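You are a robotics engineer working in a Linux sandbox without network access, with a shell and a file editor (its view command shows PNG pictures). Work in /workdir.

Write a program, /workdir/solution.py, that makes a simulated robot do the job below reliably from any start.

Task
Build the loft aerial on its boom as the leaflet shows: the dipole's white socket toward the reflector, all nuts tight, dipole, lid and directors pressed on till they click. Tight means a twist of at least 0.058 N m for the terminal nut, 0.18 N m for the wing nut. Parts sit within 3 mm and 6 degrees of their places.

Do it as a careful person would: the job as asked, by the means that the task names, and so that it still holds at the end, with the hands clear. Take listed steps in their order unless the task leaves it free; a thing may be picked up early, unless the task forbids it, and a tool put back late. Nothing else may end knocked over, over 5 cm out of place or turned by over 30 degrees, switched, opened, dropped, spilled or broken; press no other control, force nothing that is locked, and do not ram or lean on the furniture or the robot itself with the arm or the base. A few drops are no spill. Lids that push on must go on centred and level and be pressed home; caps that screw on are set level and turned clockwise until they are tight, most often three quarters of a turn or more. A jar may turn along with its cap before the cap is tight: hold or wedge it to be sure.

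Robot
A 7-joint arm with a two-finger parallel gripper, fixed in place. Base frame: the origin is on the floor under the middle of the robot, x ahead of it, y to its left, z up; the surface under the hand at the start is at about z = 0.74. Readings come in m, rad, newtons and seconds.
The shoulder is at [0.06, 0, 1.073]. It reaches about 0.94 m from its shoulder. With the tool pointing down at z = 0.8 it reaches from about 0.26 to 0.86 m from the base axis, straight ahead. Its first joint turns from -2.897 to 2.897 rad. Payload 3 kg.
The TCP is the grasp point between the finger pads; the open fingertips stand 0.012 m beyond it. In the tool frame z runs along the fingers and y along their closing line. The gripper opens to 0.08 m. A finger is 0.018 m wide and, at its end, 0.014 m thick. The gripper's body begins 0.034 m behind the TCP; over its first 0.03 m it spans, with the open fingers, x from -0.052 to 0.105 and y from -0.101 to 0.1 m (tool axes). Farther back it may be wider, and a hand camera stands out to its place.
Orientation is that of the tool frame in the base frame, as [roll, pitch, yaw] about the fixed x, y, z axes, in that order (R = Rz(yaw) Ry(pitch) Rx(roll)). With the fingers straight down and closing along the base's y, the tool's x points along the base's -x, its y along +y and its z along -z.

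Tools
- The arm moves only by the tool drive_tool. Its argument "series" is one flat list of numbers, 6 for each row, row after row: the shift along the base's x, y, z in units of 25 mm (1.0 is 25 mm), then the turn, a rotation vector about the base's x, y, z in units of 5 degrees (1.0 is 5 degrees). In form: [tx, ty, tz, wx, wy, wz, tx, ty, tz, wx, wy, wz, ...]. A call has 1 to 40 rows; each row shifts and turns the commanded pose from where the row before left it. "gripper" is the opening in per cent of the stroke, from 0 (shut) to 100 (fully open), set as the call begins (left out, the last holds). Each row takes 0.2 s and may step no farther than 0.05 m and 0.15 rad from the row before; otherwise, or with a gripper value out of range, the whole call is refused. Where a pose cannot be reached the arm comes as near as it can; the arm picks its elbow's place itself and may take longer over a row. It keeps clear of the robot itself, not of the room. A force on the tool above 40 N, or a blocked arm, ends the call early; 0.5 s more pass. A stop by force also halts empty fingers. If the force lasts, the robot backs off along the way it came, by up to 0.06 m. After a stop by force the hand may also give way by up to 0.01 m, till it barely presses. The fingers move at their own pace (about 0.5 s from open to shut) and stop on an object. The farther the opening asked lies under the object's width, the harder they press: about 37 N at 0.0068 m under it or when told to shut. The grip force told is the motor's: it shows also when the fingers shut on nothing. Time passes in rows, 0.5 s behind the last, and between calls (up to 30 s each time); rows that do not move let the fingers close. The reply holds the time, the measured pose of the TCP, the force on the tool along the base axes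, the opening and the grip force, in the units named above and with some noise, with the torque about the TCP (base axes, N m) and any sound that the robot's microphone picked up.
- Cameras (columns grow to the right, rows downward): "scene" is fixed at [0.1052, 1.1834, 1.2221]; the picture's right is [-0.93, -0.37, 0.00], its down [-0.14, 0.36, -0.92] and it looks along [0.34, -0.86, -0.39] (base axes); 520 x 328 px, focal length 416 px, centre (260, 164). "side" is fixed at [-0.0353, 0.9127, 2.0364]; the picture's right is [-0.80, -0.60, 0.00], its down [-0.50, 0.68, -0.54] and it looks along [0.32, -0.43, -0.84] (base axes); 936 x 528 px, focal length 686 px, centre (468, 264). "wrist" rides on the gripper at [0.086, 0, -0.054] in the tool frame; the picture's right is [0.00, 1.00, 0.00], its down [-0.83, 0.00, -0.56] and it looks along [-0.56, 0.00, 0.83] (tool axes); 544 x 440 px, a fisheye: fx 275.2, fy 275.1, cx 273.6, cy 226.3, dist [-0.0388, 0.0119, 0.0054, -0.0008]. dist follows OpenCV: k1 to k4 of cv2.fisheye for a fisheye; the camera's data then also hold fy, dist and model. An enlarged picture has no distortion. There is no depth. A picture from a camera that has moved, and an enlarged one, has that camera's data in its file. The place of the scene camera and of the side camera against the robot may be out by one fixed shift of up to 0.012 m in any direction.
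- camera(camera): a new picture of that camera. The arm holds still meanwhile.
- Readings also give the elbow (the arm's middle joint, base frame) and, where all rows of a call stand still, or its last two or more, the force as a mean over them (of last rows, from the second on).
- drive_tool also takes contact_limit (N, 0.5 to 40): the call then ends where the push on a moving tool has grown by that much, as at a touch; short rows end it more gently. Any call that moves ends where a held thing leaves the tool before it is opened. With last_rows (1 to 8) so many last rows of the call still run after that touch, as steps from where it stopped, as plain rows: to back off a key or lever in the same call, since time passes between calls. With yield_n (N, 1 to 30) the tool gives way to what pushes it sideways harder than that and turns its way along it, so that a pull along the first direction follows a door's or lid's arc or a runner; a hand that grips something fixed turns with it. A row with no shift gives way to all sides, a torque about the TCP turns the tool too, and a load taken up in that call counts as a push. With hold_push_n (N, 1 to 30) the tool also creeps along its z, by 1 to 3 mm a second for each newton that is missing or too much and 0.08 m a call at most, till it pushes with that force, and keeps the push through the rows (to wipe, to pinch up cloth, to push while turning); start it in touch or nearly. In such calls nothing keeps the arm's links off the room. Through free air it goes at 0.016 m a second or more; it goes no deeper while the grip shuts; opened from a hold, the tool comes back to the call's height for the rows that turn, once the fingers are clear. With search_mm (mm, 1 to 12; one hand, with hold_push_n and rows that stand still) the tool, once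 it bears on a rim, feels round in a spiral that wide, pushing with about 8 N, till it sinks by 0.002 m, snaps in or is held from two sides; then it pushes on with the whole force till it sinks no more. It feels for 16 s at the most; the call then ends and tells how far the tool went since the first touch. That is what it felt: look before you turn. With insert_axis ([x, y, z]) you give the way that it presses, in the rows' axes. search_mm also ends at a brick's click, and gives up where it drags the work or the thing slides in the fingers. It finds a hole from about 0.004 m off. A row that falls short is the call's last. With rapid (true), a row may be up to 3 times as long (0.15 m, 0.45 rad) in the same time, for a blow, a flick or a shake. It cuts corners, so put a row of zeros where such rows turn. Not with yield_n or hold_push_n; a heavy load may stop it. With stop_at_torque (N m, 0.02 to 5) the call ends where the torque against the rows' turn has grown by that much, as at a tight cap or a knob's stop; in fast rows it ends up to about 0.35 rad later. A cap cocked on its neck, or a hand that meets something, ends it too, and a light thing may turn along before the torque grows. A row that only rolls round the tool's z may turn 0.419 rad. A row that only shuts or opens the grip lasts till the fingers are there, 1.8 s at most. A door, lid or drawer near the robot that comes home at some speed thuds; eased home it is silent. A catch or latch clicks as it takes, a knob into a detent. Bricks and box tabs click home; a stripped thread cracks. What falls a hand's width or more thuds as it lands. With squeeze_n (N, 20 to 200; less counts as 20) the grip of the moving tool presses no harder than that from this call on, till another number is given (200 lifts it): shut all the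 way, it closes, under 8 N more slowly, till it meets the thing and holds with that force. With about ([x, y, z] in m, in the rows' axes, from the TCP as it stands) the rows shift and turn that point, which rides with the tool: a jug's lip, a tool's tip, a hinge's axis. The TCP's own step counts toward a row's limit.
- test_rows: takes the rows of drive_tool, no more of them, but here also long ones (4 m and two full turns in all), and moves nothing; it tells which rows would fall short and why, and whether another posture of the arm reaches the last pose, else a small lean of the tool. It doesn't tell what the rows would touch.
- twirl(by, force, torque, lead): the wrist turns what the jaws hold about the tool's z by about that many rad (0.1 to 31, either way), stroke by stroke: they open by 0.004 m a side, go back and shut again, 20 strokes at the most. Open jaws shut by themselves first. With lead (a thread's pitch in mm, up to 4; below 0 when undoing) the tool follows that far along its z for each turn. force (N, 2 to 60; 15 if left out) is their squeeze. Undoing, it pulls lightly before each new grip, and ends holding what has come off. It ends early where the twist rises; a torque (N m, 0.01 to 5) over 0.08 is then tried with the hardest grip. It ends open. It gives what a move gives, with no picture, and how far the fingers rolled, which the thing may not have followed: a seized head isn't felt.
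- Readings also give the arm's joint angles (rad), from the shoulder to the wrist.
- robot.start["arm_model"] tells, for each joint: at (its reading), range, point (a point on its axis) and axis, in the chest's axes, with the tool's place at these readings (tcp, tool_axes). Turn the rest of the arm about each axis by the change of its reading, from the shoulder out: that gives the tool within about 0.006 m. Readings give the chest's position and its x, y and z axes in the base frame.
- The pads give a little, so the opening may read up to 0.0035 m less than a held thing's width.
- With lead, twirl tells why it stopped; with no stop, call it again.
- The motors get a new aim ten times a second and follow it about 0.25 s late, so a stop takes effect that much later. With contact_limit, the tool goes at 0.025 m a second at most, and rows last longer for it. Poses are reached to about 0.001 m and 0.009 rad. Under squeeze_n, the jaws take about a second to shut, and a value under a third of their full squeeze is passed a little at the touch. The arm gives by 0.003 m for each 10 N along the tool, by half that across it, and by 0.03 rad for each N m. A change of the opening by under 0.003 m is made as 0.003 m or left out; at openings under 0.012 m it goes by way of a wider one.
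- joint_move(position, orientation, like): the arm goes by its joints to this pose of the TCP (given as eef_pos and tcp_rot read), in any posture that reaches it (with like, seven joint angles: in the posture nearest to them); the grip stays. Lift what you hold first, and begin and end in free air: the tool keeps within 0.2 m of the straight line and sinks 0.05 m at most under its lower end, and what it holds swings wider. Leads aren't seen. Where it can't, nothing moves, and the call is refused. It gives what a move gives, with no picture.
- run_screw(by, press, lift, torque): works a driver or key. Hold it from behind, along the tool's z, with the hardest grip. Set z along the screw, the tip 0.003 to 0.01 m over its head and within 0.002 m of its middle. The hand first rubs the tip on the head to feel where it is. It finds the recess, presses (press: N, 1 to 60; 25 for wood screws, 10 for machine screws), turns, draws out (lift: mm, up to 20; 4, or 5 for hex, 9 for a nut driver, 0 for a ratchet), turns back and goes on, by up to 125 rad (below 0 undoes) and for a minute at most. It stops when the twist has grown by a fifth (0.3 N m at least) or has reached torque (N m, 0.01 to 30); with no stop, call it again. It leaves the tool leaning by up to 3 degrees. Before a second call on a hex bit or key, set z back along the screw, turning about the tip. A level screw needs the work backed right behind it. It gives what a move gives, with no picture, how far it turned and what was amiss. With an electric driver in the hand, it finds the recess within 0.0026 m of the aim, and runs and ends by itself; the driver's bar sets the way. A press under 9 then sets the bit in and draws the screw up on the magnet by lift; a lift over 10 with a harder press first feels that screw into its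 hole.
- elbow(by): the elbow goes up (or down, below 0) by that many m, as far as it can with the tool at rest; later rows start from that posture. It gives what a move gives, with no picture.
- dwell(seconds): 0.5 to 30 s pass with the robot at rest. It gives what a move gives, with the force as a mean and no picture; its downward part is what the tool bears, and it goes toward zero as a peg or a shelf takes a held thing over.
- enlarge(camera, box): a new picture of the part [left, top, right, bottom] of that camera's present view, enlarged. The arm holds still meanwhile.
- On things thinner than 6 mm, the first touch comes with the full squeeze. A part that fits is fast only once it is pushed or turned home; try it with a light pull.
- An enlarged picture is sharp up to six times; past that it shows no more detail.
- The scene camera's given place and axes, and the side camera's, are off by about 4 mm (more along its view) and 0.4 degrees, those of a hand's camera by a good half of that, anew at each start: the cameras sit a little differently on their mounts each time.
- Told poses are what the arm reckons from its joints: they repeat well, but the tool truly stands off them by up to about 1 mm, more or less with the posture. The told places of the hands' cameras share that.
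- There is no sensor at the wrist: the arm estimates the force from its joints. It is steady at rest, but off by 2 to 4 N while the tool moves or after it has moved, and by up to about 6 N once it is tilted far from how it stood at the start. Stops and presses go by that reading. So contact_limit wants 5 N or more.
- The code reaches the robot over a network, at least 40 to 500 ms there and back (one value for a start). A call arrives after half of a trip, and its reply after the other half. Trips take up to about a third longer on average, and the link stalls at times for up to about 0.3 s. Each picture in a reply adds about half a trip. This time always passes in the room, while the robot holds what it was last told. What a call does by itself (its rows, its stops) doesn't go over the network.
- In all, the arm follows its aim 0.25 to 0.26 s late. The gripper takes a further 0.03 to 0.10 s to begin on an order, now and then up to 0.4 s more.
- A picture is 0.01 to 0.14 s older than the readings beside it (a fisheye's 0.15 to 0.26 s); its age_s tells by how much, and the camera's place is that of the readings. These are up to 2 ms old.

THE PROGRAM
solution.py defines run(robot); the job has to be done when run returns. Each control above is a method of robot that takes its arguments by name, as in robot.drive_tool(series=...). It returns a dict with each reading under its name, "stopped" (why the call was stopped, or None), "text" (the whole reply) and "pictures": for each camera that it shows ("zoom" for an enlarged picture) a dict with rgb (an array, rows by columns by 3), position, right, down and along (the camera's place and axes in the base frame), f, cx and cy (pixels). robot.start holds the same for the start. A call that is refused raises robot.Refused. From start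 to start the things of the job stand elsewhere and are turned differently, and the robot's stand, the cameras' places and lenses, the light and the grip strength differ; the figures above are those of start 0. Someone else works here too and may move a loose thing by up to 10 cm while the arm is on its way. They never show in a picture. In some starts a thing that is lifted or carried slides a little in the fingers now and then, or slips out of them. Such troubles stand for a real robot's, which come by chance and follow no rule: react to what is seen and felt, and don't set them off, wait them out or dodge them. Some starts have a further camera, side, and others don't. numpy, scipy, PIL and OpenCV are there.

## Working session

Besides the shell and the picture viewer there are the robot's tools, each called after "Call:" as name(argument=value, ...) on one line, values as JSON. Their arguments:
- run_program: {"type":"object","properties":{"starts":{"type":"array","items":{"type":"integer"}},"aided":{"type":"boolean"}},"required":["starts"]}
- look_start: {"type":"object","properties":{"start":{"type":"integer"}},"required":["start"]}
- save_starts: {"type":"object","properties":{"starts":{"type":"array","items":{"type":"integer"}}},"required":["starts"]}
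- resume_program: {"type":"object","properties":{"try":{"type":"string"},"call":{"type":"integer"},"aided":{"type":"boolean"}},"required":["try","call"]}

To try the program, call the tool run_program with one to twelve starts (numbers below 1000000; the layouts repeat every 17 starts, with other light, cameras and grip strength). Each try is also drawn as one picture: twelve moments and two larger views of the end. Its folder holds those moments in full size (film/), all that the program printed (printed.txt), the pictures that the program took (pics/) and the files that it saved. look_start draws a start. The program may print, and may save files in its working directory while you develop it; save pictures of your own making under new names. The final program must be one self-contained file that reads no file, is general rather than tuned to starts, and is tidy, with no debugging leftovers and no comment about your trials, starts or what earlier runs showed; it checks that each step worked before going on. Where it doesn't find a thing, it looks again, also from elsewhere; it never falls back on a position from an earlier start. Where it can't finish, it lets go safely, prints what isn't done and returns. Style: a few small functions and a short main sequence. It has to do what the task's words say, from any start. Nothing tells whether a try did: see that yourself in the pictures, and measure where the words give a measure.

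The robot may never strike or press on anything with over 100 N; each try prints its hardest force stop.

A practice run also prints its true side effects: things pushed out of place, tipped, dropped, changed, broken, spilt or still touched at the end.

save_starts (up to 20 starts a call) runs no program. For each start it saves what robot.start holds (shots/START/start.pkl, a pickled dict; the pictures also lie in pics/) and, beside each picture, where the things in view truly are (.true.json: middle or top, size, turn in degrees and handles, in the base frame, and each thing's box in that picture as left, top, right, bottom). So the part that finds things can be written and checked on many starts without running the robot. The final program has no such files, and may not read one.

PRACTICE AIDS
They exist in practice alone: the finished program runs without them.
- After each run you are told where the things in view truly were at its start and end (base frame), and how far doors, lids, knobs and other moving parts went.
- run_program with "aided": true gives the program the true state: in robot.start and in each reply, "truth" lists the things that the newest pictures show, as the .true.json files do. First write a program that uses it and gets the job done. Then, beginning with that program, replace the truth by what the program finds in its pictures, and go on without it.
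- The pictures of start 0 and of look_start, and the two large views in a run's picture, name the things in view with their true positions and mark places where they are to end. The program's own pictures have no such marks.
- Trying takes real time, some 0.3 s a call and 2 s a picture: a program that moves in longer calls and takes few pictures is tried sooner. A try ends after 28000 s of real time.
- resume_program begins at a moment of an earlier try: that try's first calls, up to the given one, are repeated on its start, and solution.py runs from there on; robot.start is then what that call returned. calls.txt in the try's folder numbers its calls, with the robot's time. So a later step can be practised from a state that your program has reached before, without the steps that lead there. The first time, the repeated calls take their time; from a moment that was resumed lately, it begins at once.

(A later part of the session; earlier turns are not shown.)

```bash
cd /workdir; cat src/d_arm.py src/e_bench.py
```

```text
# ---------------------------------------------------------------- the arm

ELBOW_RANGE, WRIST_FROM_SHOULDER = (0.52, 2.99), 0.225


class Trouble(Exception):
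    """Something did not go as planned."""


class Kinematics:
    """Works on many postures at once; poses are in the base frame."""

    def __init__(self, start):
        model = start["arm_model"]
        chest = np.array(start["chest position"])
        self.at, self.axes = np.array(model["at"]), np.array(model["axis"])
        self.axes /= np.linalg.norm(self.axes, axis=1, keepdims=True)
        self.low, self.high = np.array(model["range"]).T
        self.low[3], self.high[3] = ELBOW_RANGE
        self.points = np.array(model["point"]) + chest
        self.tool = told_pose(start)
        self.cross = np.cross(np.eye(3), self.axes[:, None])

    def forward(self, q):
        """Tool poses, and each joint's axis and a point on it."""
        R, p, axes, points = np.tile(np.eye(3), (len(q), 1, 1)), np.zeros((len(q), 3)), [], []
        for angle, axis, point, K in zip((q - self.at).T[:, :, None, None], self.axes, self.points, self.cross):
            axes.append(R @ axis)
            points.append(R @ point + p)
            R = R @ (np.eye(3) + np.sin(angle) * K + (1 - np.cos(angle)) * (K @ K))
            p = points[-1] - R @ point
        T = np.tile(np.eye(4), (len(q), 1, 1))
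        T[:, :3, :3], T[:, :3, 3] = R, p
        return T @ self.tool, np.stack(axes, 1), np.stack(points, 1)

    def solve(self, goals, q, steps, ease=0.0):
        """Moves postures q toward the goals by least joint motion, as the arm itself does; with
        ease, also toward an upright elbow and the middle of the ranges. Tells which arrived."""
        q = np.array(q, float)
        for step in range(steps + 1):
            T, axes, points = self.forward(q)
            spin = Rotation.from_matrix(goals[:, :3, :3] @ T[:, :3, :3].transpose(0, 2, 1)).as_rotvec()
            error = np.hstack([goals[:, :3, 3] - T[:, :3, 3], 0.3 * spin])
            if step == steps:
                return q, np.linalg.norm(error, axis=1) < 1.5 * MM
            J = np.concatenate([np.cross(axes, T[:, None, :3, 3] - points), 0.3 * axes], 2)
            drift = -ease * (step < steps - 5) * self.strain_slope(q)
            wanted = error - np.einsum("nji,nj->ni", J, drift)
            move = J @ np.linalg.solve(J.transpose(0, 2, 1) @ J + 1e-4 * np.eye(6), wanted[:, :, None])
            move = move[:, :, 0] + drift
            q += move / np.maximum(1, np.abs(move).max(1, keepdims=True) / 0.4)
            q = np.clip(q, self.low + 0.03, self.high - 0.03)

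    def strain(self, q):
        """Grows toward the joints' limits, a stretched elbow and a straight wrist."""
        near_limit = np.maximum(0, 1 - np.minimum(q - self.low, self.high - q) / 0.4).sum(1)
        return 3 * near_limit + 3 * np.maximum(0, 1 - q[:, 3]) + 3 * np.maximum(0, 0.4 - q[:, 5])

    def strain_slope(self, q):
        spent = (2 * q - self.low - self.high) / (self.high - self.low)
        return 2 * spent ** 7 + q * (0, 0, 0.6, 0, 0.1, 0, 0)

    def postures(self, goals):
        """An easy posture for each goal, and whether it reaches it with room to rise past the shoulder."""
        bearing = np.arctan2(goals[:, 1, 3], goals[:, 0, 3] - self.points[0, 0])
        q = np.outer(bearing, np.eye(7)[0]) + (0, 0.3, 0, 2.0, 0, 0.9, 0)
        q[:, 6] = bearing - np.arctan2(-goals[:, 0, 1], goals[:, 1, 1])
        middle = (self.low[6] + self.high[6]) / 2
        q[:, 6] = np.clip((q[:, 6] - middle + np.pi) % (2 * np.pi) - np.pi + middle, self.low[6], self.high[6])
        q, reached = self.solve(goals, q, 30, ease=0.3)
        wrists = self.forward(q)[2][:, 5] - self.points[0]
        return q, reached & (np.hypot(wrists[:, 0], wrists[:, 1]) > WRIST_FROM_SHOULDER)

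    def lifted(self, T, posture, z):
        """The posture for a pose that is raised to a height, and drawn in or out if it must be."""
        outward = turn(Z, heading(T[:3, 3]))[:3, 0]
        goals = np.array([shift(*step * outward) @ raised(T, z) for step in (0, -0.02, 0.03, -0.05, 0.07, -0.1)])
        q, reached = self.solve(goals, [posture] * len(goals), 12)
        reached &= q[:, 3] > min(0.75, posture[3] - 0.01)
        return q[reached.argmax()] if reached.any() else posture


def told_pose(reading):
    T = shift(*reading["eef_pos"])
    T[:3, :3] = Rotation.from_euler("xyz", reading["tcp_rot"]).as_matrix()
    return T


def between(A, B, step=0.04, degrees=7.0):
    """Poses on the straight way from A (left out) to B."""
    distance, angle = gap(A, B)
    count = int(max(1, np.ceil(distance / step), np.ceil(angle / degrees)))
    way = np.r_[B[:3, 3] - A[:3, 3], rotvec(B @ inv(A))]
    return [shift(*(A[:3, 3] + k * way[:3])) @ nudge(np.r_[0, 0, 0, k * way[3:]]) @ shift(*-A[:3, 3]) @ A
            for k in np.arange(1, count + 1) / count]


class Arm:
    """The robot's calls in terms of poses."""

    def __init__(self, robot):
        self.robot, self.reading = robot, robot.start
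        self.kinematics = Kinematics(robot.start)
        self.aim = self.tool
        self.lens = robot.start["pictures"]["wrist"]
        self.told_mount = inv(self.tool) @ camera_pose(self.lens)
        self.correction, self.table_colour, self.snaps = np.eye(4), None, 0

    tool = property(lambda self: told_pose(self.reading))
    joints = property(lambda self: np.array(self.reading["joint angles"]))
    opening = property(lambda self: self.reading["gripper_width"])
    mount = property(lambda self: self.told_mount @ self.correction)

    def call(self, name, **arguments):
        try:
            self.reading = getattr(self.robot, name)(**arguments)
        except self.robot.Refused as refusal:
            raise Trouble(f"the robot refused a move ({refusal})") from refusal
        self.aim = self.tool
        self.snaps += bool(re.search(r"heard:.*(snap|click)", self.reading["text"]))
        return self.reading

    def drive(self, poses, rest=0, **options):
        """Runs rows through the poses, then rows that stand still. True if nothing stopped it."""
        poses = [self.aim] + list(poses)
        rows = [np.r_[(b - a)[:3, 3] / 0.025, np.degrees(rotvec(b @ inv(a))) / 5] for a, b in zip(poses, poses[1:])]
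        rows += [np.zeros(6)] * rest
        for first in range(0, len(rows), 40):
            reading = self.call("drive_tool", series=np.ravel(rows[first:first + 40]).tolist(), **options)
            if reading["stopped"] or re.search("out of reach|leant on", reading["text"]):
                return False
        if gap(self.tool, poses[-1])[0] < 1.5 * MM:
            self.aim = poses[-1]
        return True

    def move(self, *goals, step=0.04, degrees=7.0, **options):
        stops = (self.aim,) + goals
        return self.drive([T for a, b in zip(stops, stops[1:]) for T in between(a, b, step, degrees)], **options)

    def settle(self, goal, point=(0, 0, 0), within=0.35 * MM, **options):
        """Goes to a nearby pose and trims away, at a point of the tool, what the joints' coarse steps leave over."""
        free = self.move(goal, step=0.01, **options)
        for _ in range(3):
            error = apply(goal, point) - apply(self.tool, point)
            if not free or (np.linalg.norm(error[:2]) < within and abs(error[2]) < 2 * within):
                break
            free = self.move(shift(*0.7 * error) @ self.aim, **options)
        return free

    def grip(self, opening, **options):
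        return self.drive([], rest=4, gripper=float(np.clip(opening / 0.08 * 100, 0, 100)), **options)

    def swing(self, goal, posture):
        """Goes by the joints, to the posture nearest to the one given."""
        self.call("joint_move", position=goal[:3, 3].tolist(), like=posture.tolist(),
                  orientation=Rotation.from_matrix(goal[:3, :3]).as_euler("xyz").tolist())

    def picture(self, box):
        zoom = self.robot.enlarge(camera="wrist", box=[int(v) for v in box])["pictures"]["zoom"]
        view = View(zoom, camera_pose(zoom) @ inv(self.told_mount), self.opening, self.table_colour)
        view.camera = view.told @ self.correction
        return view

    def look(self, points, margin=0.01):
        """An enlarged picture that takes in the points."""
        q = apply(inv(self.tool @ self.mount), np.atleast_2d(points))
        off_axis = np.hypot(q[:, 0], q[:, 1]) + 1e-9
        angle = np.arctan2(off_axis, q[:, 2])
        radius = self.lens["f"] * angle * np.polyval(np.r_[self.lens["dist"][::-1], 1], angle ** 2)
        pixels = q[:, :2] * (radius / off_axis)[:, None] + (self.lens["cx"], self.lens["cy"])
        low, high = pixels.min(0), pixels.max(0)
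        half = np.maximum((high - low) / 2 + margin * self.lens["f"] / np.linalg.norm(q, axis=1).mean(), 40)
        size = np.array(self.lens["rgb"].shape[1::-1])
        middle = np.clip((low + high) / 2, 80, size - 80)
        return self.picture(np.r_[np.maximum(middle - half, 30), np.minimum(middle + half, size - 30)])


# ---------------------------------------------------------------- keeping clear of things

WALL_X, WALL_Y, TABLE_FRONT = 0.845, 0.50, -0.22
TRAVEL_HEIGHTS = np.array((0.05, 0.08, 0.13, 0.18, 0.24, 0.31, 0.38, 0.46))


class Part:
    """A part's pose is None while it is not known, and its grasp is None unless it is in the hand."""

    def __init__(self, kind):
        self.kind, self.shape, self.pose, self.grasp, self.mounted = kind, kind.shape, None, None, False
        self.failures, self.source, self.last_spot, self.tumbled, self.vain_searches = [], None, None, False, 0

    middle = property(lambda self: apply(self.pose, self.kind.middle))

    def lose(self, spot):
        self.pose, self.grasp, self.mounted, self.last_spot = None, None, False, spot

    def setbacks(self, tool):
        """The cost of trying again near poses of the tool that have failed: too high after two failures."""
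        count = sum(distance < 0.008 and angle < 12 for distance, angle in (gap(tool, T) for T in self.failures))
        return (0.0, 2.0, np.inf)[min(count, 2)]


class Bench:
    """What is known to stand where, in the base frame. Part n is meant for step n."""

    def __init__(self, boom):
        self.boom, self.leaflet, self.parts = boom, None, [Part(kind) for kind, _ in STEPS]
        self.in_work = None

    @property
    def table(self):
        """The boom's frame, let down onto the table."""
        return self.boom @ shift(z=-BOOM_HEIGHT)

    def seat(self, part):
        return self.boom @ STEPS[self.parts.index(part)][1]

    def loose(self):
        return [part for part in self.parts if part.pose is not None and not part.mounted]

    def missing(self):
        return [part for part in self.parts if part.pose is None]

    def things(self, without=None):
        known = [(BOOM, self.boom), (LEAFLET, self.leaflet)]
        known += [(part.shape, part.pose) for part in self.parts if part is not without]
        return [(shape, pose) for shape, pose in known if pose is not None]

    def room(self, without=None):
        return Room(self.table, self.things(without), 0.1 if self.missing() else 0.016)

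    def room_ahead(self, part):
        """The room as it will be when the part's step comes."""
        earlier = self.parts[:self.parts.index(part)]
        later = [(other.shape, other.pose) for other in self.parts[len(earlier) + 1:] if other.pose is not None]
        return Room(self.table, self.things()[:2] + later + [(other.shape, self.seat(other)) for other in earlier])


class Room:
    """Tells how much room the hand, its load and the forearm have among some things."""

    def __init__(self, table, things, headroom=0.016):
        self.table, self.to_table, self.headroom = table, inv(table), headroom
        self.cloud = np.vstack([apply(pose, shape.cloud) for shape, pose in things]).astype(np.float32)
        self.tree = cKDTree(self.cloud)

    def over_table(self, shape, T):
        return apply(self.to_table @ T, shape.corners)[:, 2].min()

    def around(self, shape, T, most=0.02):
        to_walls = ((WALL_X, WALL_Y) - apply(self.to_table @ T, shape.corners)[:, :2]).min()
        return min(to_walls, shape.clearance((self.cloud - np.float32(T[:3, 3])) @ np.float32(T[:3, :3]), most))

    def forearm_clear(self, kinematics, postures):
        """For each posture, whether the balls that stand for the arm's links keep clear."""
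        tools, axes, joints = kinematics.forward(postures)
        wrist, along, across = joints[:, 5], axes[:, 4], axes[:, 5]
        spots = np.stack([tools[:, :3] @ (0, 0, -0.19, 1), tools[:, :3] @ (0, 0, -0.255, 1), wrist, wrist + 0.075 * across,
                          wrist + 0.055 * across - 0.11 * along, wrist - 0.22 * along, joints[:, 3]], 1)
        x, y, z = apply(self.to_table, spots).transpose(2, 0, 1)
        return (np.minimum.reduce([WALL_X - x, WALL_Y - y, z, self.tree.query(spots)[0]]) > 0.08).all(1)

    def passable(self, bodies, poses, margin):
        """Whether the bodies, each a shape with its pose in the tool, keep a margin at all the tool's poses."""
        return all(self.around(shape, T @ held, margin) >= margin for T in poses for shape, held in bodies)


def travel(arm, room, goal, posture, load=()):
    """Takes the hand to a pose in free air, by the lowest way that is clear."""
    kinematics, bodies = arm.kinematics, [(hand_shape(round(arm.opening / MM)), np.eye(4)), *load]
    for z in room.table[2, 3] + TRAVEL_HEIGHTS:
        ends = kinematics.lifted(arm.aim, arm.joints, z), kinematics.lifted(goal, posture, z)
        postures = np.linspace(*ends, 2 + int(np.abs((ends[1] - ends[0]) * (3, 3, 2, 2, 1, 1, 1)).max() / 0.1))
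        middle = list(kinematics.forward(postures)[0])
        lowest = min(room.over_table(shape, T @ held) for T in middle for shape, held in bodies)
        if lowest > room.headroom and room.passable(bodies, middle, 0.016) and room.forearm_clear(kinematics, postures).all():
            break
    if z > 1.04: log('   high', z, lowest)
    if not arm.move(*thinned([arm.aim] + middle + [goal])[1:-1]):
        raise Trouble("the hand was stopped on its way")
    with contextlib.suppress(Trouble):
        for posture in np.linspace(arm.joints, ends[1], 1 + int(np.abs(arm.joints - ends[1]).max() / 0.3 + 0.2))[1:]:
            arm.swing(middle[-1], posture)
    if arm.reading["stopped"] or not arm.move(goal):
        raise Trouble("the hand was stopped on its way")


def thinned(poses):
    """Leaves out the poses that lie close to the one before."""
    kept = poses[:2]
    for T, following in zip(poses[2:-2], poses[3:-1]):
        distance, angle = gap(kept[-1], following)
        if distance > 0.045 or angle > 8:
            kept.append(T)
    return kept + poses[-2:]


def viewpoint(arm, room, target, distance, side, blockers):
    """A reachable, clear pose from which the camera sees the target, as nearly from that side as
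    may be, with its posture."""
    lens = arm.mount @ turn(X, 10) @ shift(z=distance)
    poses = np.array([T @ shift(*-lens[:3, 3]) for yaw in range(0, 360, 20) for lean in (-55, -45, -34, -24, -10, 10)
                      for T in [pointing_down(target, yaw, lean)]])
    postures, reached = arm.kinematics.postures(poses)
    eyes = (poses @ arm.mount)[:, :3, 3]
    off_side = np.arccos(np.clip((eyes - target) @ side / distance / np.linalg.norm(side), -1, 1))
    cost = 3 * off_side + 0.3 * np.abs(postures - arm.joints).sum(1) + arm.kinematics.strain(postures)
    for shape, T in blockers:
        if np.linalg.norm(apply(T, shape.corners) - target, axis=1).min() < 0.3:
            cost += [3 * shape.hides(apply(inv(T), [target]), apply(inv(T), eye), 0.012)[0] for eye in eyes]
    reached &= room.forearm_clear(arm.kinematics, postures)
    for i in np.flatnonzero(reached)[np.argsort(cost[reached])]:
        if room.passable([(hand_shape(80), np.eye(4))], [poses[i], shift(z=0.05) @ poses[i]], 0.02):
            return poses[i], postures[i]
    raise Trouble("the camera cannot get a sight of the place")
```

```bash
cd /workdir; cat src/h_handle.py src/j_main.py dev/log.py dev/main.py
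```

```text
# ---------------------------------------------------------------- looking for parts

def look_at(arm, bench, spot, reach, distance, side=Z, part=None):
    """A picture of a spot's surroundings, taken from a side given in the boom's axes."""
    room = bench.room()
    travel(arm, room, *viewpoint(arm, room, spot, distance, bench.table[:3, :3] @ side, bench.things(part)))
    return arm.look(spot, reach)


def find_leaflet(arm, bench):
    for side in ((0, -0.5, 1), (-0.4, -0.4, 1), (0.4, -0.4, 1), (0, -0.2, 1)):
        view = look_at(arm, bench, apply(bench.table, (0.2, 0.2, 0.08)), 0.33, 0.55, side)
        if (pose := spot_leaflet(view, bench)) is not None:
            return pose
    raise Trouble("the leaflet was not found")


def survey(arm, bench, wanted, near=None):
    """Looks for the wanted parts: round a spot, then over the whole table from above, then from the sides."""
    slants = ((0, -0.6, 1), (0.5, 0.3, 1), (-0.5, 0.3, 1))
    looks = [(near, 0.17, 0.33, side) for side in (Z, *slants) if near is not None]
    looks += [(apply(bench.table, (x, y, 0)), 0.24, 0.45, Z)
              for x, y in ((0.55, -0.05), (0.55, 0.17), (0.2, 0.12), (0.2, -0.07), (-0.15, -0.05), (-0.17, 0.17))]
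    looks += [(apply(bench.table, (x, y, 0)), 0.17, 0.33, side)
              for side in slants for x in (-0.25, -0.02, 0.2, 0.42, 0.65) for y in (-0.08, 0.14)]
    for look in looks:
        if all(part.pose is not None for part in wanted):
            return
        view = look_at(arm, bench, *look)
        notice(view, bench)
        log('survey', len(VIEWS) - 1, 'missing', [part.kind.name for part in bench.missing()])
    for part in wanted:
        part.vain_searches += part.pose is None


def locate(arm, bench, part):
    """Measures a loose part from close by, and looks for it if it is not where it was."""
    kind = part.kind
    for side in (Z, (0, -0.5, 1), (0.4, 0.3, 1), (-0.4, 0.3, 1), Z)[part.tumbled or kind is WING_NUT:]:
        if part.pose is None:
            survey(arm, bench, [part], part.last_spot)
        if part.pose is None:
            break
        view = look_at(arm, bench, part.middle, kind.radius + 0.03, 0.17 + kind.radius, side, part)
        alike = next(kinds for kinds in LOOK_ALIKES if kind in kinds)
        found = identify(view, bench, bench.things(part), candidates(alike, [part]), part.middle, 0.02)
        log('locate', len(VIEWS) - 1, kind.name, 'as', found.kind.name, found.sure, 'q', found.quality, 'sight', found.in_sight, 'edges', found.edges, 'moved', np.linalg.norm(apply(found.pose, found.kind.middle) - part.middle) * 1000, 'up', found.pose[2, 2], check(found.kind, found.pose))
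        if found.sure and found.kind is kind:
            part.pose, part.tumbled = found.pose, part.tumbled and not upright(found.pose)
            return
        part.lose(part.middle)
        part.tumbled = True
        notice(view, bench)
    raise Trouble(f"the {kind.name} was not found")


def corners(part, pose):
    return apply(pose, box(*zip(part.shape.low, part.shape.high)))


# ---------------------------------------------------------------- taking and putting down

def holding(arm, grasp):
    """Whether the fingers press on something about as wide as the hold."""
    narrowest, widest = max(0.3 * MM, grasp.hold.width - 4.5 * MM), grasp.hold.span(grasp.twist) + 2 * MM
    return narrowest < arm.opening < widest and arm.reading["grip_force"] > 5


def approach(arm, bench, part, station, opening):
    """Brings the hand to just above a part, looks at the part once more unless it is hidden from
    there, and corrects the station by what it sees."""
    bench.in_work, others = part, bench.things(part)
    part.failures.append(station.tool)
    arm.grip(opening)
    travel(arm, bench.room(), station.empty[-1], station.posture)
    view = arm.look(corners(part, part.pose), 0.006)
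    if in_view(view, part, others) > 0.5:
        pose, share = refine(view, part.kind, part.pose, others, 2.0, 1.5)
        log('standoff', len(VIEWS) - 1, share, (pose - part.pose)[:3, 3] * 1000, gap(pose, part.pose)[1], check(part.kind, pose))
        if share < 0.5:
            raise Trouble(f"the {part.kind.name} is not where it was")
        change = pose @ inv(part.pose)
        station.follow(np.r_[(change @ station.tool - station.tool)[:2, 3], 0, rotvec(change)[2]])
        part.pose = pose


def level_wings(arm, bench, part, station):
    """Presses both wings of a wing nut down, so that it lies level on their tips."""
    log('LEVEL')
    approach(arm, bench, part, station, 0.017)
    if arm.move(*station.empty[-2::-1], contact_limit=8):
        arm.move(shift(z=-1.5 * MM) @ station.tool, step=0.001, contact_limit=5)
    log('pressed', (arm.tool - station.tool)[:3, 3] * 1000)
    arm.move(*station.empty, contact_limit=12)
    part.pose = on_wing_tips(bench.table, part.pose)


def take(arm, bench, part, grasp, source):
    """Grips a part and lifts it."""
    approach(arm, bench, part, source, grasp.opening)
    kind, pose = part.kind, part.pose
    if arm.move(*source.empty[-2::-1], contact_limit=8):
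        arm.settle(source.tool, contact_limit=8)
    if gap(arm.tool, source.tool)[0] > 2.5 * MM:
        arm.move(*source.empty[1:], contact_limit=12)
        raise Trouble(f"the fingers were stopped short of the {kind.name}")
    if not arm.grip(0, squeeze_n=60):
        arm.move(shift(z=MM) @ arm.aim)
        arm.grip(0)
    grasp.tool = inv(pose) @ arm.tool
    log('gripped', arm.opening * 1000, grasp.hold.width * 1000, (arm.tool - source.tool)[:3, 3] * 1000)
    if not holding(arm, grasp):
        let_go(arm, part, grasp, source, pose)
        raise Trouble(f"the grip on the {kind.name} missed")
    part.grasp, part.source = grasp, source
    if not arm.move(*source.laden, step=0.01, contact_limit=12) or not holding(arm, grasp):
        raise Trouble(f"the {kind.name} did not come up with the hand")


def let_go(arm, part, grasp, station, pose):
    arm.grip(grasp.opening)
    part.pose, part.grasp = pose, None
    back = inv(station.tool) @ arm.tool
    arm.move(*(T @ back for T in station.empty[1:]), contact_limit=12)


def carry(arm, bench, part, goal, posture):
    travel(arm, bench.room(part), goal, posture, [(part.shape, inv(part.grasp.tool))])
    if not holding(arm, part.grasp):
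        raise Trouble(f"the {part.kind.name} has left the fingers")


def lower(arm, station):
    """Lowers what the hand holds to a station at the table, and tells how far short of it it stopped."""
    if arm.move(*station.laden[-2::-1], contact_limit=8):
        arm.move(station.tool, step=0.002, contact_limit=6)
    log('down', (arm.tool - station.tool)[:3, 3] * 1000)
    return gap(arm.tool, station.tool)[0]


def prepare(arm, bench, part):
    """Makes one move toward the part's standing upright where it can be taken for mounting."""
    if station := plan_levelling(arm.kinematics, bench.room(part), part):
        return level_wings(arm, bench, part, station)
    moved, plan = plan_progress(arm.kinematics, bench, part)
    if moved is not part:
        locate(arm, bench, moved)
        plan = plan_preparation(arm.kinematics, bench, moved, part)
    if not plan:
        part.failures.clear()
        raise Trouble(f"the hand cannot get at the {part.kind.name}")
    grasp, source, target, settled = plan
    log('PREP', moved.kind.name, 'hold', moved.kind.holds.index(grasp.hold), 'twist', grasp.twist, 'margin', grasp.margin, 'lean', np.degrees(np.arcsin(-source.tool[2, 0])), np.degrees(np.arcsin(-target.tool[2, 0])), 'to', apply(inv(bench.table), settled[:3, 3])[:2], 'tilt', np.degrees(np.arccos(np.clip([moved.pose[2, 2], settled[2, 2]], -1, 1))).round())
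    take(arm, bench, moved, grasp, source)
    carry(arm, bench, moved, target.laden[-1], target.posture)
    short = lower(arm, target)
    if short < 0.025:
        let_go(arm, moved, grasp, target, settled)
    if short > 0.005:
        raise Trouble(f"the {moved.kind.name} touched down early")
    moved.failures.clear()


def recover(arm, bench):
    """Gets the hand free and empty after trouble, and looks for the part that was in work. If the
    hand still holds it, it first goes back to where it was taken."""
    part, spot = bench.in_work, np.r_[arm.tool[:2, 3], bench.table[2, 3]]
    if part and part.grasp and arm.opening > 0.3 * MM:
        arm.move(raised(arm.aim, min(arm.aim[2, 3] + 0.04, bench.boom[2, 3] + 0.08)), contact_limit=15)
        travel(arm, bench.room(part), part.source.laden[-1], part.source.posture, [(part.shape, inv(part.grasp.tool))])
        lower(arm, part.source)
        let_go(arm, part, part.grasp, part.source, part.pose)
    if part:
        part.lose(spot if part.grasp or part.pose is None else part.middle)
        part.tumbled = True
    arm.move(shift(z=0.04) @ arm.aim, contact_limit=15)
    if part:
        survey(arm, bench, [part], part.last_spot)


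# ---------------------------------------------------------------- the job

def advance(arm, bench, part):
    """Mounts the part if it stands ready, else makes one move toward that."""
    locate(arm, bench, part)
    room = bench.room(part)
    for margin in MARGINS:
        if plan := plan_mount(arm.kinematics, bench, room, part, part.pose, margin):
            return mount(arm, bench, part, *plan)
    return prepare(arm, bench, part)


def rescue(arm, bench, part):
    """Moves a part out of the way of what is yet to be mounted."""
    locate(arm, bench, part)
    if not stays_in_reach(arm.kinematics, bench, part):
        prepare(arm, bench, part)


def attempt(action, arm, bench, part):
    bench.in_work = None
    try:
        action(arm, bench, part)
    except Trouble as trouble:
        print(f"Starting again: {trouble}.")
        log('TROUBLE', trouble)
        for _ in range(3):
            with contextlib.suppress(Trouble):
                return recover(arm, bench)


def do_step(arm, bench, part):
    for later in bench.parts[bench.parts.index(part) + 1:]:
        for _ in range(4):
            if later.pose is not None and not stays_in_reach(arm.kinematics, bench, later):
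                attempt(rescue, arm, bench, later)
    for _ in range(20):
        attempt(advance, arm, bench, part)
        if part.mounted:
            return
        if part.vain_searches > 2:
            break
    raise Trouble(f"the {part.kind.name} could not be mounted")


def look_round(arm):
    """Finds the boom, the leaflet and the parts."""
    bench = Bench(find_boom(arm))
    calibrate(arm, bench)
    bench.leaflet = find_leaflet(arm, bench)
    survey(arm, bench, bench.parts)
    return bench


def run(robot):
    arm, done = Arm(robot), 0
    try:
        bench = look_round(arm)
        for part in bench.parts:
            do_step(arm, bench, part)
            done += 1
        print("The aerial is built.")
    except Trouble as trouble:
        print(f"Stopped: {trouble}. Not mounted: {', '.join(kind.name for kind, _ in STEPS[done:])}.")
    with contextlib.suppress(Trouble):
        arm.move(raised(arm.aim, TABLE_Z + 0.25), contact_limit=15)
        arm.grip(0.08)

import pickle, time, traceback
LOG = open('log.txt', 'w')
VIEWS = []
def log(*a):
    print(*[np.round(np.asarray(x, float), 4).tolist() if isinstance(x, (np.ndarray, np.floating)) else (round(x, 4) if isinstance(x, float) else x) for x in a], file=LOG, flush=True)
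class Kept:
    def __init__(s, v): s.__dict__.update({k: getattr(v, k) for k in ('rgb', 'f', 'centre', 'told', 'camera', 'tool', 'opening', 'tag', 'tc')})
_picture = Arm.picture
def picture(self, box):
    v = _picture(self, box); v.joints = self.joints; v.tag = ''; v.tc = self.table_colour; VIEWS.append(Kept(v)); return v
Arm.picture = picture
_call = Arm.call
SKIP = ('time','eef_pos','tcp_rot','contact_force','wrist_torque','gripper_width','grip_force','joint angles','elbow','chest position','chest axes',"joints allow a turn about the tool's z of",'truth','mean force')
NCALL = [0]
def call(self, name, **k):
    r = _call(self, name, **k)
    extra = [l for l in r['text'].split('\n') if l.split(':')[0] not in SKIP and l.strip()]
    kk = {a: (len(b) // 6 if a == 'series' else b) for a, b in k.items() if a not in ('position', 'orientation', 'like')}
    log('   >', r['time'], name, kk, 'p', r['eef_pos'], 'F', r['contact_force'], 'Tz', r['wrist_torque'][2], 'w', r['gripper_width'], r['grip_force'], r['stopped'] or '', extra or '')
    return r
Arm.call = call
def dump(**more):
    keep = [dict(rgb=cv2.imencode('.png', v.rgb, [cv2.IMWRITE_PNG_COMPRESSION, 1])[1], f=v.f, centre=v.centre, told=v.told, camera=v.camera, tool=v.tool, opening=v.opening, tag=v.tag, tc=v.tc) for v in VIEWS]
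    pickle.dump(dict(views=keep, **more), open('dump.pkl', 'wb'))

TRUTH = {}
LAST = []
CALLS = [0]
class Watch:
    def __init__(s, robot): s.robot = robot
    def __getattr__(s, k):
        f = getattr(s.robot, k)
        if not callable(f) or isinstance(f, type): return f
        def g(**a):
            r = f(**a); CALLS[0] += 1
            if k == 'enlarge':
                LAST[:] = r.get('truth') or []
                for x in LAST: TRUTH[(x['name'], tuple(x['centre']))] = x
            return r
        return g
watch = Watch
NAMES = {'red director': 'long director', 'yellow director': 'medium director', 'blue director': 'short director', 'lid': 'junction lid', 'dipole': 'folded dipole', 'reflector': 'reflector screen'}
def check(kind, T):
    c = apply(T, kind.middle); xs = [x for x in LAST if x['name'] == NAMES.get(kind.name, kind.name)]
    if not xs: return ''
    x = min(xs, key=lambda x: np.linalg.norm(c - x['centre']))
    return f"[true d {((c - x['centre']) * 1000).round(1).tolist()} tilt {x['tilt']} yaw {x['yaw']} vs {heading(np.cross(T[:3, 1], Z)) if kind not in (WING_NUT, TERMINAL_NUT) else heading(T[:3, 0]):.1f}]"
def save_state(arm, bench, name):
    pickle.dump(dict(boom=bench.boom, leaflet=bench.leaflet, parts=[(p.pose, p.mounted) for p in bench.parts], kin=arm.kinematics.__dict__, lens={k: v for k, v in arm.lens.items()},
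                     told_mount=arm.told_mount, correction=arm.correction, tc=arm.table_colour, calls=CALLS[0]), open(f'state_{name}.pkl', 'wb'))
    log('STATE', name, 'calls', CALLS[0], 'views', len(VIEWS))
def load_state(robot, path):
    S = pickle.load(open(path, 'rb')); arm = Arm.__new__(Arm); arm.robot, arm.reading = robot, robot.start
    arm.kinematics = Kinematics.__new__(Kinematics); arm.kinematics.__dict__.update(S['kin'])
    arm.aim, arm.lens, arm.told_mount, arm.correction, arm.table_colour = arm.tool, S['lens'], S['told_mount'], S['correction'], S['tc']
    arm.snaps = 0
    bench = Bench(S['boom']); bench.leaflet = S['leaflet']; CALLS[0] = S['calls']
    for p, (T, m) in zip(bench.parts, S['parts']): p.pose, p.mounted = T, m
    return arm, bench
_run, _do_step = run, do_step
def do_step(arm, bench, part):
    k = bench.parts.index(part)
    save_state(arm, bench, f's{k}'); log('==== STEP', k, part.kind.name, 't', arm.reading['time'])
    _do_step(arm, bench, part)
def run(robot):
    robot = watch(robot)
    try:
        _run(robot)
    except Exception:
        log(traceback.format_exc()); print('EXCEPTION')
    log('END calls', CALLS[0])
    dump()
```

```bash
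cd /workdir; cat src/i_mount.py
```

```text
# ---------------------------------------------------------------- mounting

SLIDES = ([shift(z=z * MM) for z in (0, 4, 8, 12, 16)] + [shift(x=x * MM) for x in (-8, -4, 4, 8)]
          + [turn(Y, angle) for angle in (-12, -6, 6, 12)])


def in_hand(view, part, blockers):
    """The tool's pose in the frame of the part that it holds, as a view shows it, and the share of
    the part's edges that bear this out. The part may have slid."""
    def fitted(slide):
        def pose(values):
            return view.tool @ slide @ nudge(values) @ inv(part.grasp.tool)

        spread = (1.0 * MM, 0.4 * MM, 0.8 * MM, 0.008, 0.01, 0.012)
        values, share = fit(lambda at: [(view, part.shape, pose(at), view.hand() + blockers)], spread, (1.5, 0.8, 0.4, 0.2))
        return inv(pose(values)) @ view.tool, share

    fits = [fitted(slide) for slide in SLIDES]
    held, share = max(fits, key=lambda found: found[1] + 0.1 * (found is fits[0]))
    log('in hand', len(VIEWS) - 1, part.kind.name, share, (inv(held) @ part.grasp.tool)[:3, 3] * 1000, np.degrees(rotvec(inv(held) @ part.grasp.tool)), check(part.kind, view.tool @ inv(held)), [round(f[1], 2) for f in fits] if fits[0][1] < max(f[1] for f in fits) - 0.03 else '')
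    return held, share


def seat_offset(view, bench, part):
    """How far sideways the boom and what is on it appear from where they are reckoned to be."""
    fixed = [(BOOM, bench.boom)] + [(other.shape, other.pose) for other in bench.parts if other.mounted]
    front = view.hand() + [(part.shape, view.tool @ inv(part.grasp.tool))]

    def scene(values):
        things = [(shape, shift(*values) @ T) for shape, T in fixed]
        return [(view, *thing, front + [other for other in things if other is not thing]) for thing in things]

    values, share = fit(scene, (1.0 * MM, 1.0 * MM, 0.8 * MM), (1.5, 0.8, 0.4, 0.2))
    log('seat', share, values @ view.tool[:3, :3] * 1000)
    return shift(*values[:2])


def line_up(arm, bench, part, seat, posture):
    """Carries the part to above its seat, measures both there and lines them up. Returns the seat's pose."""
    room = bench.room(part)
    clear = next(z for z in np.arange(0.01, 0.08, 0.002) if room.around(part.shape, shift(z=z) @ seat) > 0.006)
    carry(arm, bench, part, shift(z=clear + 0.01) @ seat @ part.grasp.tool, posture)
    stretch = [seat[:3, 3] + 0.055 * s * bench.boom[:3, 0] for s in SIDES]
    body = np.clip(corners(part, arm.tool @ inv(part.grasp.tool)), seat[:3, 3] - 0.06, seat[:3, 3] + 0.09)
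    view = arm.look(np.vstack([stretch, body]), 0.004)
    held, share = in_hand(view, part, bench.things(part))
    distance, angle = gap(held, part.grasp.tool)
    if share < 0.45 or distance > 4.5 * MM or angle > 3:
        raise Trouble(f"the {part.kind.name} has shifted in the fingers")
    part.grasp.tool = held
    seat = seat_offset(view, bench, part) @ seat
    for z in sorted({clear - 0.003, min(clear - 0.003, 0.015)}, reverse=True):
        if not arm.settle(shift(z=z) @ seat @ held, inv(held)[:3, 3], contact_limit=8):
            break
    return seat


def height(arm, part, seat):
    log('   where', (inv(seat) @ arm.tool @ inv(part.grasp.tool))[:3, 3] * 1000)
    return (arm.tool @ inv(part.grasp.tool) - seat)[2, 3]


def feel_in(arm, push):
    arm.drive([], rest=5, hold_push_n=push, search_mm=3)


def lower_home(arm, part, seat):
    """Lets a part down over its studs."""
    for _ in range(5):
        arm.move(shift(z=-height(arm, part, seat) - 3 * MM) @ arm.aim, step=0.003, contact_limit=6)
        if height(arm, part, seat) < 3.5 * MM:
            return
        feel_in(arm, 10)
    raise Trouble(f"the {part.kind.name} does not go over its stud")


def press_on(arm, part, seat):
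    """Presses a part on till it clicks or, with no click heard, withstands a light pull."""
    snaps = arm.snaps
    for push in (25, 30, 30):
        feel_in(arm, push)
        left = height(arm, part, seat)
        if left < 8 * MM and arm.snaps > snaps:
            return
        if left < 2.5 * MM and not arm.move(shift(z=0.008) @ arm.aim, step=0.001, contact_limit=8):
            return
    raise Trouble(f"the {part.kind.name} did not click")


def set_on_thread(arm, part, seat):
    feel_in(arm, 6)
    if not 2.5 * MM < height(arm, part, seat) < 9.6 * MM:
        raise Trouble(f"the {part.kind.name} missed its stud")


def rolled(T, degrees, step):
    return [T @ turn(Z, angle) for angle in np.linspace(0, degrees, int(abs(degrees) / step) + 2)[1:]]


def stroke(arm, end):
    """Rolls the hand on to an end pose. True if the nut stops it twice at the same place."""
    def left():
        return (heading(arm.aim[:3, 0]) - heading(end[:3, 0]) + 60) % 360 - 60

    stopped_at = np.inf
    while not arm.drive(rolled(end @ turn(Z, -left()), left(), 5.5), stop_at_torque=0.45):
        log('   torque stop at', left())
        if stopped_at - left() < 12:
            return True
        stopped_at = left()
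        arm.drive(rolled(arm.aim, -10, 5))
    return False


def screw_on_wing_nut(arm, part, seat):
    """Starts the nut in the grip, then turns it by its wings with half-open fingers, stroke by stroke."""
    set_on_thread(arm, part, seat)
    arm.drive(rolled(arm.aim, min(200, np.degrees(arm.kinematics.high[6] - 0.35 - arm.joints[6])), 12), hold_push_n=4)
    end = pointing_down(apply(seat, (0, 0, 0.019)), heading(-arm.tool[:3, 0]))
    arm.grip(0.02)
    part.grasp, part.pose, back = None, seat, 180
    for count in range(24):
        above = shift(z=0.022) @ end
        left = (heading(arm.aim[:3, 0]) - heading(end[:3, 0]) + 60) % 360 - 60
        arm.drive(between(arm.aim, above @ turn(Z, -left), 0.012) + rolled(above @ turn(Z, -left), left - back, 22))
        if not arm.move(end @ turn(Z, -back), step=0.01, contact_limit=8):
            back = 40 + (back - 100) % 180
        elif stroke(arm, end):
            log('   tight after', count + 1)
            return
        else:
            back = 220
    raise Trouble("the wing nut did not come tight")


def screw_on_terminal_nut(arm, part, seat):
    """Twirls the nut down till the twist stops it twice at the same place."""
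    set_on_thread(arm, part, seat)
    part.grasp, part.pose, turned = None, seat, 0.0
    for _ in range(8):
        reading = arm.call("twirl", by=20, force=20, torque=0.08, lead=0.65 * (turned < 42))
        roll = abs(float(re.search(r"fingers rolled: (\S+)", reading["text"])[1]))
        turned += roll
        if "twist" in (reading["stopped"] or "") and roll < 0.3:
            arm.call("twirl", by=0.5, force=20, torque=0.11)
            return
    raise Trouble("the terminal nut did not come tight")


FASTENERS = {REFLECTOR: lower_home, BOARD: lower_home, WING_NUT: screw_on_wing_nut, TERMINAL_NUT: screw_on_terminal_nut}


def release(arm, bench, part):
    """Opens the fingers as far as there is room, if they are still shut, and lifts the hand."""
    if part.grasp:
        width, room = round(part.grasp.hold.width / MM), bench.room(part)
        openings = [w for w in (width + 12, width + 8) if w <= 80 and room.around(hand_shape(w), arm.tool) > 1.5 * MM]
        arm.grip((openings + [width + 4])[0] * MM)
    part.grasp = None
    arm.move(shift(z=0.045) @ arm.aim, step=0.01, contact_limit=12)


def seated(view, bench, part):
    """Whether the view shows the part on its seat."""
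    kind, blockers = part.kind, view.hand() + bench.things(part)
    spread = (1.5 * MM,) * 3 + (0.02, 0.02, 1.0 if kind is WING_NUT else 0.02)
    values, share = fit(lambda at: [(view, part.shape, about_middle(kind, part.pose, at), blockers)], spread, (1.5, 0.8, 0.4, 0.3))
    log('seated', len(VIEWS) - 1, kind.name, share, values[:3] * 1000, np.degrees(values[3:]), check(kind, part.pose))
    return share > 0.5 and np.linalg.norm(values[:3]) < 3 * MM and np.linalg.norm(values[3:5]) < np.radians(4)


def inspect(arm, bench, part):
    """Makes sure of a mounted part from where the hand is, or else from other sides."""
    if not seated(arm.look(corners(part, part.pose)), bench, part):
        views = (look_at(arm, bench, part.middle, part.kind.radius + 0.01, 0.15 + part.kind.radius, side, part)
                 for side in ((0.4, -0.7, 1), (0.7, 0.3, 1), Z))
        if not any(seated(view, bench, part) for view in views):
            raise Trouble(f"the {part.kind.name} is not on its seat")


def mount(arm, bench, part, grasp, source, seat, posture):
    log('MOUNT', part.kind.name, 'hold', part.kind.holds.index(grasp.hold), 'margin', grasp.margin, 'q7', posture[6])
    take(arm, bench, part, grasp, source)
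    seat = line_up(arm, bench, part, seat, posture)
    FASTENERS.get(part.kind, press_on)(arm, part, seat)
    release(arm, bench, part)
    part.pose, part.mounted = bench.seat(part), True
    if part.kind is WING_NUT:
        part.pose = part.pose @ turn(Z, heading(arm.tool[:3, 0]) - heading(bench.boom[:3, 0]) + 42)
    inspect(arm, bench, part)
```

```bash
cd /workdir; cat src/g_plan.py
```

```text
# ---------------------------------------------------------------- choosing grasps and places

STANDOFF, TIP_GAP, MARGINS = 0.035, 1.2 * MM, (7 * MM, 2.5 * MM)
FREE_X, FREE_Y = (-0.285, 0.76), (-0.195, 0.26)
ELBOW_ROOM = Shape([("air", post(0, 0, (0, 1), 140))], 2.0)
CARRY_LEANS, TURN_LEANS = (0, -18, 16, -30, 32, -40, -50), (-52, -48, -25, 0, 30, 34)
RIGHTS_ITSELF_FROM = {BOARD: (55, 68), WING_NUT: (24, 35.5)}


class Station:
    """A pose of the tool at the work with the arm's posture, and the ways from there into free air
    for the hand with its load and for the empty hand."""

    def __init__(self, tool, posture, laden, empty):
        self.tool, self.posture, self.laden, self.empty = tool, posture, laden, empty

    def follow(self, values):
        """Shifts and turns the station along with its part."""
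        change = on_table(self.tool, values) @ inv(self.tool)
        self.tool, self.laden, self.empty = change @ self.tool, change @ self.laden, change @ self.empty


class Grasp:
    """The tool's pose in a part's frame, and the opening to come and go with. A grasp may meet its
    hold askew by a twist; the part then turns somewhat as the fingers close."""

    def __init__(self, hold, tool, cost, margin, twist=0):
        self.hold, self.tool, self.cost, self.margin, self.twist = hold, tool, cost, margin, twist
        self.opening = min(0.08, hold.span(twist) + 0.004 + 1.2 * margin)
        self.hand = hand_shape(round(self.opening / MM))

    def fits(self, part, closing_hand):
        points = apply(inv(self.tool), part.shape.cloud)
        return self.hand.clearance(points, 2 * MM) > MM and closing_hand.clearance(points, MM) > 0


def set_on(room, shape, T):
    return shift(z=-room.over_table(shape, T)) @ T


def grasps_at(room, part, pose, leans, margin, holds=None, askew=False):
    """The ways of putting the hand to the part's holds that clear the table and the part itself:
    square to them, or askew in directions taken from the boom's."""
    grasps = []
    for hold, side in itertools.product(holds or part.kind.holds, SIDES):
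        across = side * pose[:3, :3] @ hold.axis
        twists = wrap(heading(room.table[:3, 0]) - heading(across) + np.arange(0, 360, 15)) if askew else [0]
        for twist, lean in itertools.product(twists, leans):
            if abs(across[2]) > 0.15 or abs(twist) > 48 or hold.span(twist) > 0.074:
                continue
            hand = hand_shape(round(hold.span(twist) / MM) + 2)
            tool = pointing_down(apply(pose, hold.point), heading(across) - 90 + twist, lean)
            rise = max(0.0, TIP_GAP - room.over_table(hand, tool))
            off_middle = np.linalg.norm((hold.point - part.kind.middle)[:2])
            cost = abs(lean) / 40 + abs(twist) / 10 + off_middle / 0.04 + rise / 0.01
            grasp = Grasp(hold, inv(pose) @ shift(z=rise) @ tool, cost, margin, twist)
            if rise <= hold.slack and grasp.fits(part, hand):
                grasps.append(grasp)
    return grasps


def way_out(room, tool, hand, margin, sideways=False, load=None, beside=None):
    """The shortest clear way between a pose at the work and one with open air above, or None. A
    part, given as its shape with its pose, may go along as a load or stay beside the hand."""
    checks = [(room, [(hand, np.eye(4))], margin)]
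    if beside:
        checks.append((Room(room.table, [beside]), [(hand, np.eye(4))], 0.0))
    if not all(among.passable(bodies, [tool], least) for among, bodies, least in checks):
        return None
    if load:
        checks.append((room, [(load[0], inv(tool) @ load[1])], 0.5 * MM))
    bearings = np.r_[heading(tool[:3, 1]) + (90, 270), heading(room.table[:3, 0]) + np.arange(0, 360, 45)]
    steps = [np.zeros(3), -0.025 * tool[:3, 2]][::1 if load else -1]
    steps += [length * turn(Z, angle)[:3, 0] for length in (0.03, 0.06, 0.1, 0.15) * sideways for angle in bearings]
    lift = 3 * MM * Z * bool(load)
    for step in steps:
        way = [shift(*offset) @ tool for offset in (lift, step + lift, step + (STANDOFF - step[2]) * Z)]
        poses = between(way[0], way[1], 0.005) + between(way[1], way[2], 0.005) + between(way[2], shift(z=0.13) @ way[2], 0.012)
        if all(among.passable(bodies, poses[::-1], least) for among, bodies, least in checks):
            return way
    return None


def reachable(kinematics, room, tools, costs=0.0):
    """Index and posture for those of the tool's poses that the arm can take, the easiest first."""
    if len(tools):
        postures, reached = kinematics.postures(np.array(tools))
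        reached &= room.forearm_clear(kinematics, postures)
        costs = np.where(reached, kinematics.strain(postures) + costs, np.inf)
        yield from ((i, postures[i]) for i in np.argsort(costs) if costs[i] < np.inf)


def pickups(kinematics, room, part, pose, grasps, sideways=True):
    """Those of the grasps that can be made and left with the part, best first, each with its station."""
    tools = [pose @ grasp.tool for grasp in grasps]
    costs = [grasp.cost + part.setbacks(tool) for grasp, tool in zip(grasps, tools)]
    for i, posture in reachable(kinematics, room, tools, costs):
        grasp, tool = grasps[i], tools[i]
        empty = way_out(room, tool, grasp.hand, grasp.margin, sideways, beside=(part.shape, pose))
        if laden := empty and way_out(room, tool, grasp.hand, grasp.margin, sideways, load=(part.shape, pose)):
            yield grasp, Station(tool, posture, laden, empty)


def plan_mount(kinematics, bench, room, part, pose, margin):
    """A firm grasp for an upright part with its station at the table, and its pose on the seat with
    the arm's posture there; or None."""
    firm = [hold for hold in part.kind.holds if hold.firm]
    for grasp, source in pickups(kinematics, room, part, pose, grasps_at(room, part, pose, [0], margin, firm) * upright(pose)):
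        seats = bench.seat(part) @ part.kind.twins
        for i, posture in sorted(reachable(kinematics, room, seats @ grasp.tool), key=lambda found: abs(found[1][6] + 1.3)):
            if way_out(room, seats[i] @ grasp.tool, hand_shape(round(grasp.hold.width / MM) + 3), 0.3 * MM):
                return grasp, source, seats[i], posture
    return None


def turns_to(room, part, pose, rest, margin):
    """Grasps by which a part can be turned so nearly into another of its rests that it falls into
    it, each with its pose as it is set down and as it then settles."""
    found, up = {}, pose[:3, :3] @ rest[2, :3]
    tilts = np.array((4, 8, 12) + RIGHTS_ITSELF_FROM.get(part.kind, ()) * upright(rest))
    for grasp in grasps_at(room, part, pose, TURN_LEANS, margin):
        axis = (pose @ grasp.tool)[:3, 1]
        angle = np.degrees(np.arctan2(np.cross(up, Z) @ axis, up[2]))
        for tilt in np.sign(angle) * tilts if abs(axis @ up) < 0.3 else ():
            tipped = set_on(room, part.shape, about_middle(part.kind, pose, np.r_[0, 0, 0, axis * np.radians(angle - tilt)]))
            pivot = min(apply(tipped, part.shape.corners), key=lambda corner: corner[2])
            settled = set_on(room, part.shape, shift(*pivot) @ turn(axis, tilt) @ shift(*-pivot) @ tipped)
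            tool = tipped @ grasp.tool
            fingertips = apply(room.to_table @ tool, box((-0.009, 0.009), (0,), (0.012,)))[:, 2].min()
            rise = max(0.0, TIP_GAP - fingertips)
            new = Grasp(grasp.hold, inv(tipped) @ shift(z=rise) @ tool, grasp.cost + abs(tilt) / 8 + tool[2, 2], margin)
            lowest = min(room.over_table(new.hand, T @ new.tool) for T in (pose, tipped))
            falls_free = new.hand.clearance(apply(inv(tipped @ new.tool) @ settled, part.shape.cloud), MM) > 0.5 * MM
            if tool[2, 2] < -0.5 and rise <= new.hold.slack and lowest > 0.8 * TIP_GAP and new.fits(part, new.hand) and falls_free:
                found[new] = tipped, settled
                break
    return found


def places(rooms, part, pose, near):
    """Moves of a pose to free places on the table, by a shift and a turn about the upright, each
    with its cost. Roomy places away from tall things and the table's edge, and near to a point, come first."""
    cell, table, middle = 0.005, rooms[0].table, apply(pose, part.kind.middle)
    local = apply(inv(table), np.vstack([room.cloud for room in rooms]))
    xs, ys = (np.arange(low, high, cell) for low, high in (FREE_X, FREE_Y))

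    def distances(points):
        free = np.uint8(np.histogram2d(*points[:, :2].T, bins=(xs, ys))[0] == 0)
        grid = cell * cv2.distanceTransform(free, cv2.DIST_L2, 3).T
        return lambda spots: cv2.remap(grid, np.float32((spots[..., :2] - (xs[0], ys[0])) / cell), None, cv2.INTER_NEAREST)

    from_things, from_tall_things = distances(local), distances(local[(local[:, 2] > 0.045) & (local[:, 2] < 0.15)])
    spots = np.stack(np.meshgrid(xs[::4], ys[::4], [0.0]), -1).reshape(-1, 3)
    points = apply(table, spots)
    spot_costs = (np.maximum(0, 0.12 - from_tall_things(spots[None])[0]) / 0.025 + np.linalg.norm(points - near, axis=1) / 0.25
                  + np.maximum(0, np.abs(np.linalg.norm(points[:, :2], axis=1) - 0.56) - 0.15) / 0.04
                  + np.maximum(0, TABLE_FRONT + 0.08 - spots[:, 1]) / 0.012)
    footprint = (apply(pose, part.shape.cloud[::len(part.shape.cloud) // 60 + 1]) - middle) @ table[:3, :3]
    found = []
    for yaw in range(-180, 180, 20):
        gaps = from_things(spots[:, None] + apply(turn(Z, yaw), footprint)).min(1)
        costs = spot_costs + np.maximum(0, 0.05 - gaps) / 0.015 + abs(yaw) / 240
        found += [(cost, yaw, *point[:2]) for cost, point in zip(costs[gaps > 0.015], points[gaps > 0.015])]
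    for cost, yaw, x, y in sorted(found):
        yield cost, shift(x, y) @ turn(Z, yaw) @ shift(*-middle[:2])


def plan_place(kinematics, rooms, part, grasp, tipped, settled, near, leads_on):
    """A station for setting the held part down so that the work leads on from there, and the
    part's pose there; or None."""
    moves, tried = places(rooms, part, settled, near), []
    for batch in filter(None, (list(itertools.islice(moves, 300)) for _ in range(10))):
        tools = [move @ tipped @ grasp.tool for _, move in batch]
        for i, posture in reachable(kinematics, rooms[0], tools, [cost for cost, _ in batch]):
            pose = batch[i][1] @ settled
            if len(tried) > 30 or any(distance < 0.045 and angle < 30 for distance, angle in (gap(pose, T) for T in tried)):
                continue
            held = part.shape, batch[i][1] @ tipped
            if laden := way_out(rooms[0], tools[i], grasp.hand, MARGINS[0] + 3 * MM, load=held):
                empty = way_out(rooms[0], tools[i], grasp.hand, MARGINS[0], beside=held)
                if empty and leads_on(pose):
                    return Station(tools[i], posture, laden, empty), pose
                tried.append(pose)
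    return None


def plan_shift(kinematics, rooms, part, turns, leads_on):
    """A grasp with its stations for taking the part to a place from which the work leads on, and
    the part's pose there; or None. Turns maps each grasp to two poses, as turns_to does."""
    for grasp, source in itertools.islice(pickups(kinematics, rooms[0], part, part.pose, list(turns)), 4):
        if found := plan_place(kinematics, rooms, part, grasp, *turns[grasp], source.laden[-1][:3, 3], leads_on):
            return grasp, source, *found
    return None


def on_wing_tips(table, T):
    """The pose that a lying wing nut takes when its wings are pressed down."""
    rest = WING_NUT.rests[-1]
    return shift(*apply(T, WING_NUT.middle)[:2], table[2, 3]) @ turn(Z, heading(T[:3, 2]) - heading(rest[:3, 2])) @ rest


def plan_levelling(kinematics, room, part):
    """A station with the fingertips just over the wings of a wing nut that has rolled on to one wing; or None."""
    if part.kind is WING_NUT and abs(part.pose[2, 0]) > 0.15:
        spot = np.r_[apply(part.pose, (0, 0, 0.0235))[:2], room.table[2, 3] + 0.018]
        tools = [pointing_down(spot, heading(part.pose[:3, 2]) + yaw) for yaw in (0, 180)]
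        for i, posture in reachable(kinematics, room, tools, [part.setbacks(tool) for tool in tools]):
            if way := way_out(room, shift(z=0.01) @ tools[i], hand_shape(17), MARGINS[1], sideways=True):
                if room.passable([(hand_shape(17), np.eye(4))], [tools[i]], MARGINS[1]):
                    return Station(tools[i], posture, way, way)
    return None


def plan_preparation(kinematics, bench, part, away_from=None):
    """The next move toward the part's standing upright where it can be taken for mounting."""
    room, ahead, pose, roomy = bench.room(part), bench.room_ahead(part), part.pose, MARGINS[0] + 2 * MM
    rooms = [room, ahead] + ([Room(room.table, [(ELBOW_ROOM, shift(*away_from.middle))])] if away_from else [])

    def better_rests(T):
        return [rest for rest in part.kind.rests[:1 if part.kind is WING_NUT else None] if rest[2, 2] > T[2, 2] + 0.02]

    def leads_on(T):
        if upright(T):
            return plan_mount(kinematics, bench, ahead, part, T, roomy)
        T = on_wing_tips(bench.table, T) if part.kind is WING_NUT else T
        return any(any(pickups(kinematics, ahead, part, T, list(turns_to(ahead, part, T, rest, roomy)), False))
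                   for rest in better_rests(T))

    def options():
        for rest, margin in itertools.product(better_rests(pose), MARGINS):
            yield turns_to(room, part, pose, rest, margin)
        for askew, margin in itertools.product((False, True), MARGINS):
            yield dict.fromkeys(grasps_at(room, part, pose, CARRY_LEANS, margin, askew=askew), (pose, pose))

    return next(filter(None, (plan_shift(kinematics, rooms, part, turns, leads_on) for turns in options())), None)


def plan_progress(kinematics, bench, part):
    """The part with the plan of its preparation or, if it is hemmed in, a neighbour with a plan for moving it away."""
    gaps = {other: cKDTree(apply(other.pose, other.shape.cloud)).query(part.middle)[0] for other in bench.loose()}
    for other in sorted(gaps, key=lambda other: (other is not part, gaps[other])):
        if gaps[other] < ELBOW_ROOM.high[0] and (plan := plan_preparation(kinematics, bench, other, None if other is part else part)):
            return other, plan
    return part, None


def stays_in_reach(kinematics, bench, part):
    """Whether the part can still be lifted straight up when its step comes."""
    ahead = bench.room_ahead(part)
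    return any(pickups(kinematics, ahead, part, part.pose, grasps_at(ahead, part, part.pose, CARRY_LEANS, MARGINS[0]), False))
```

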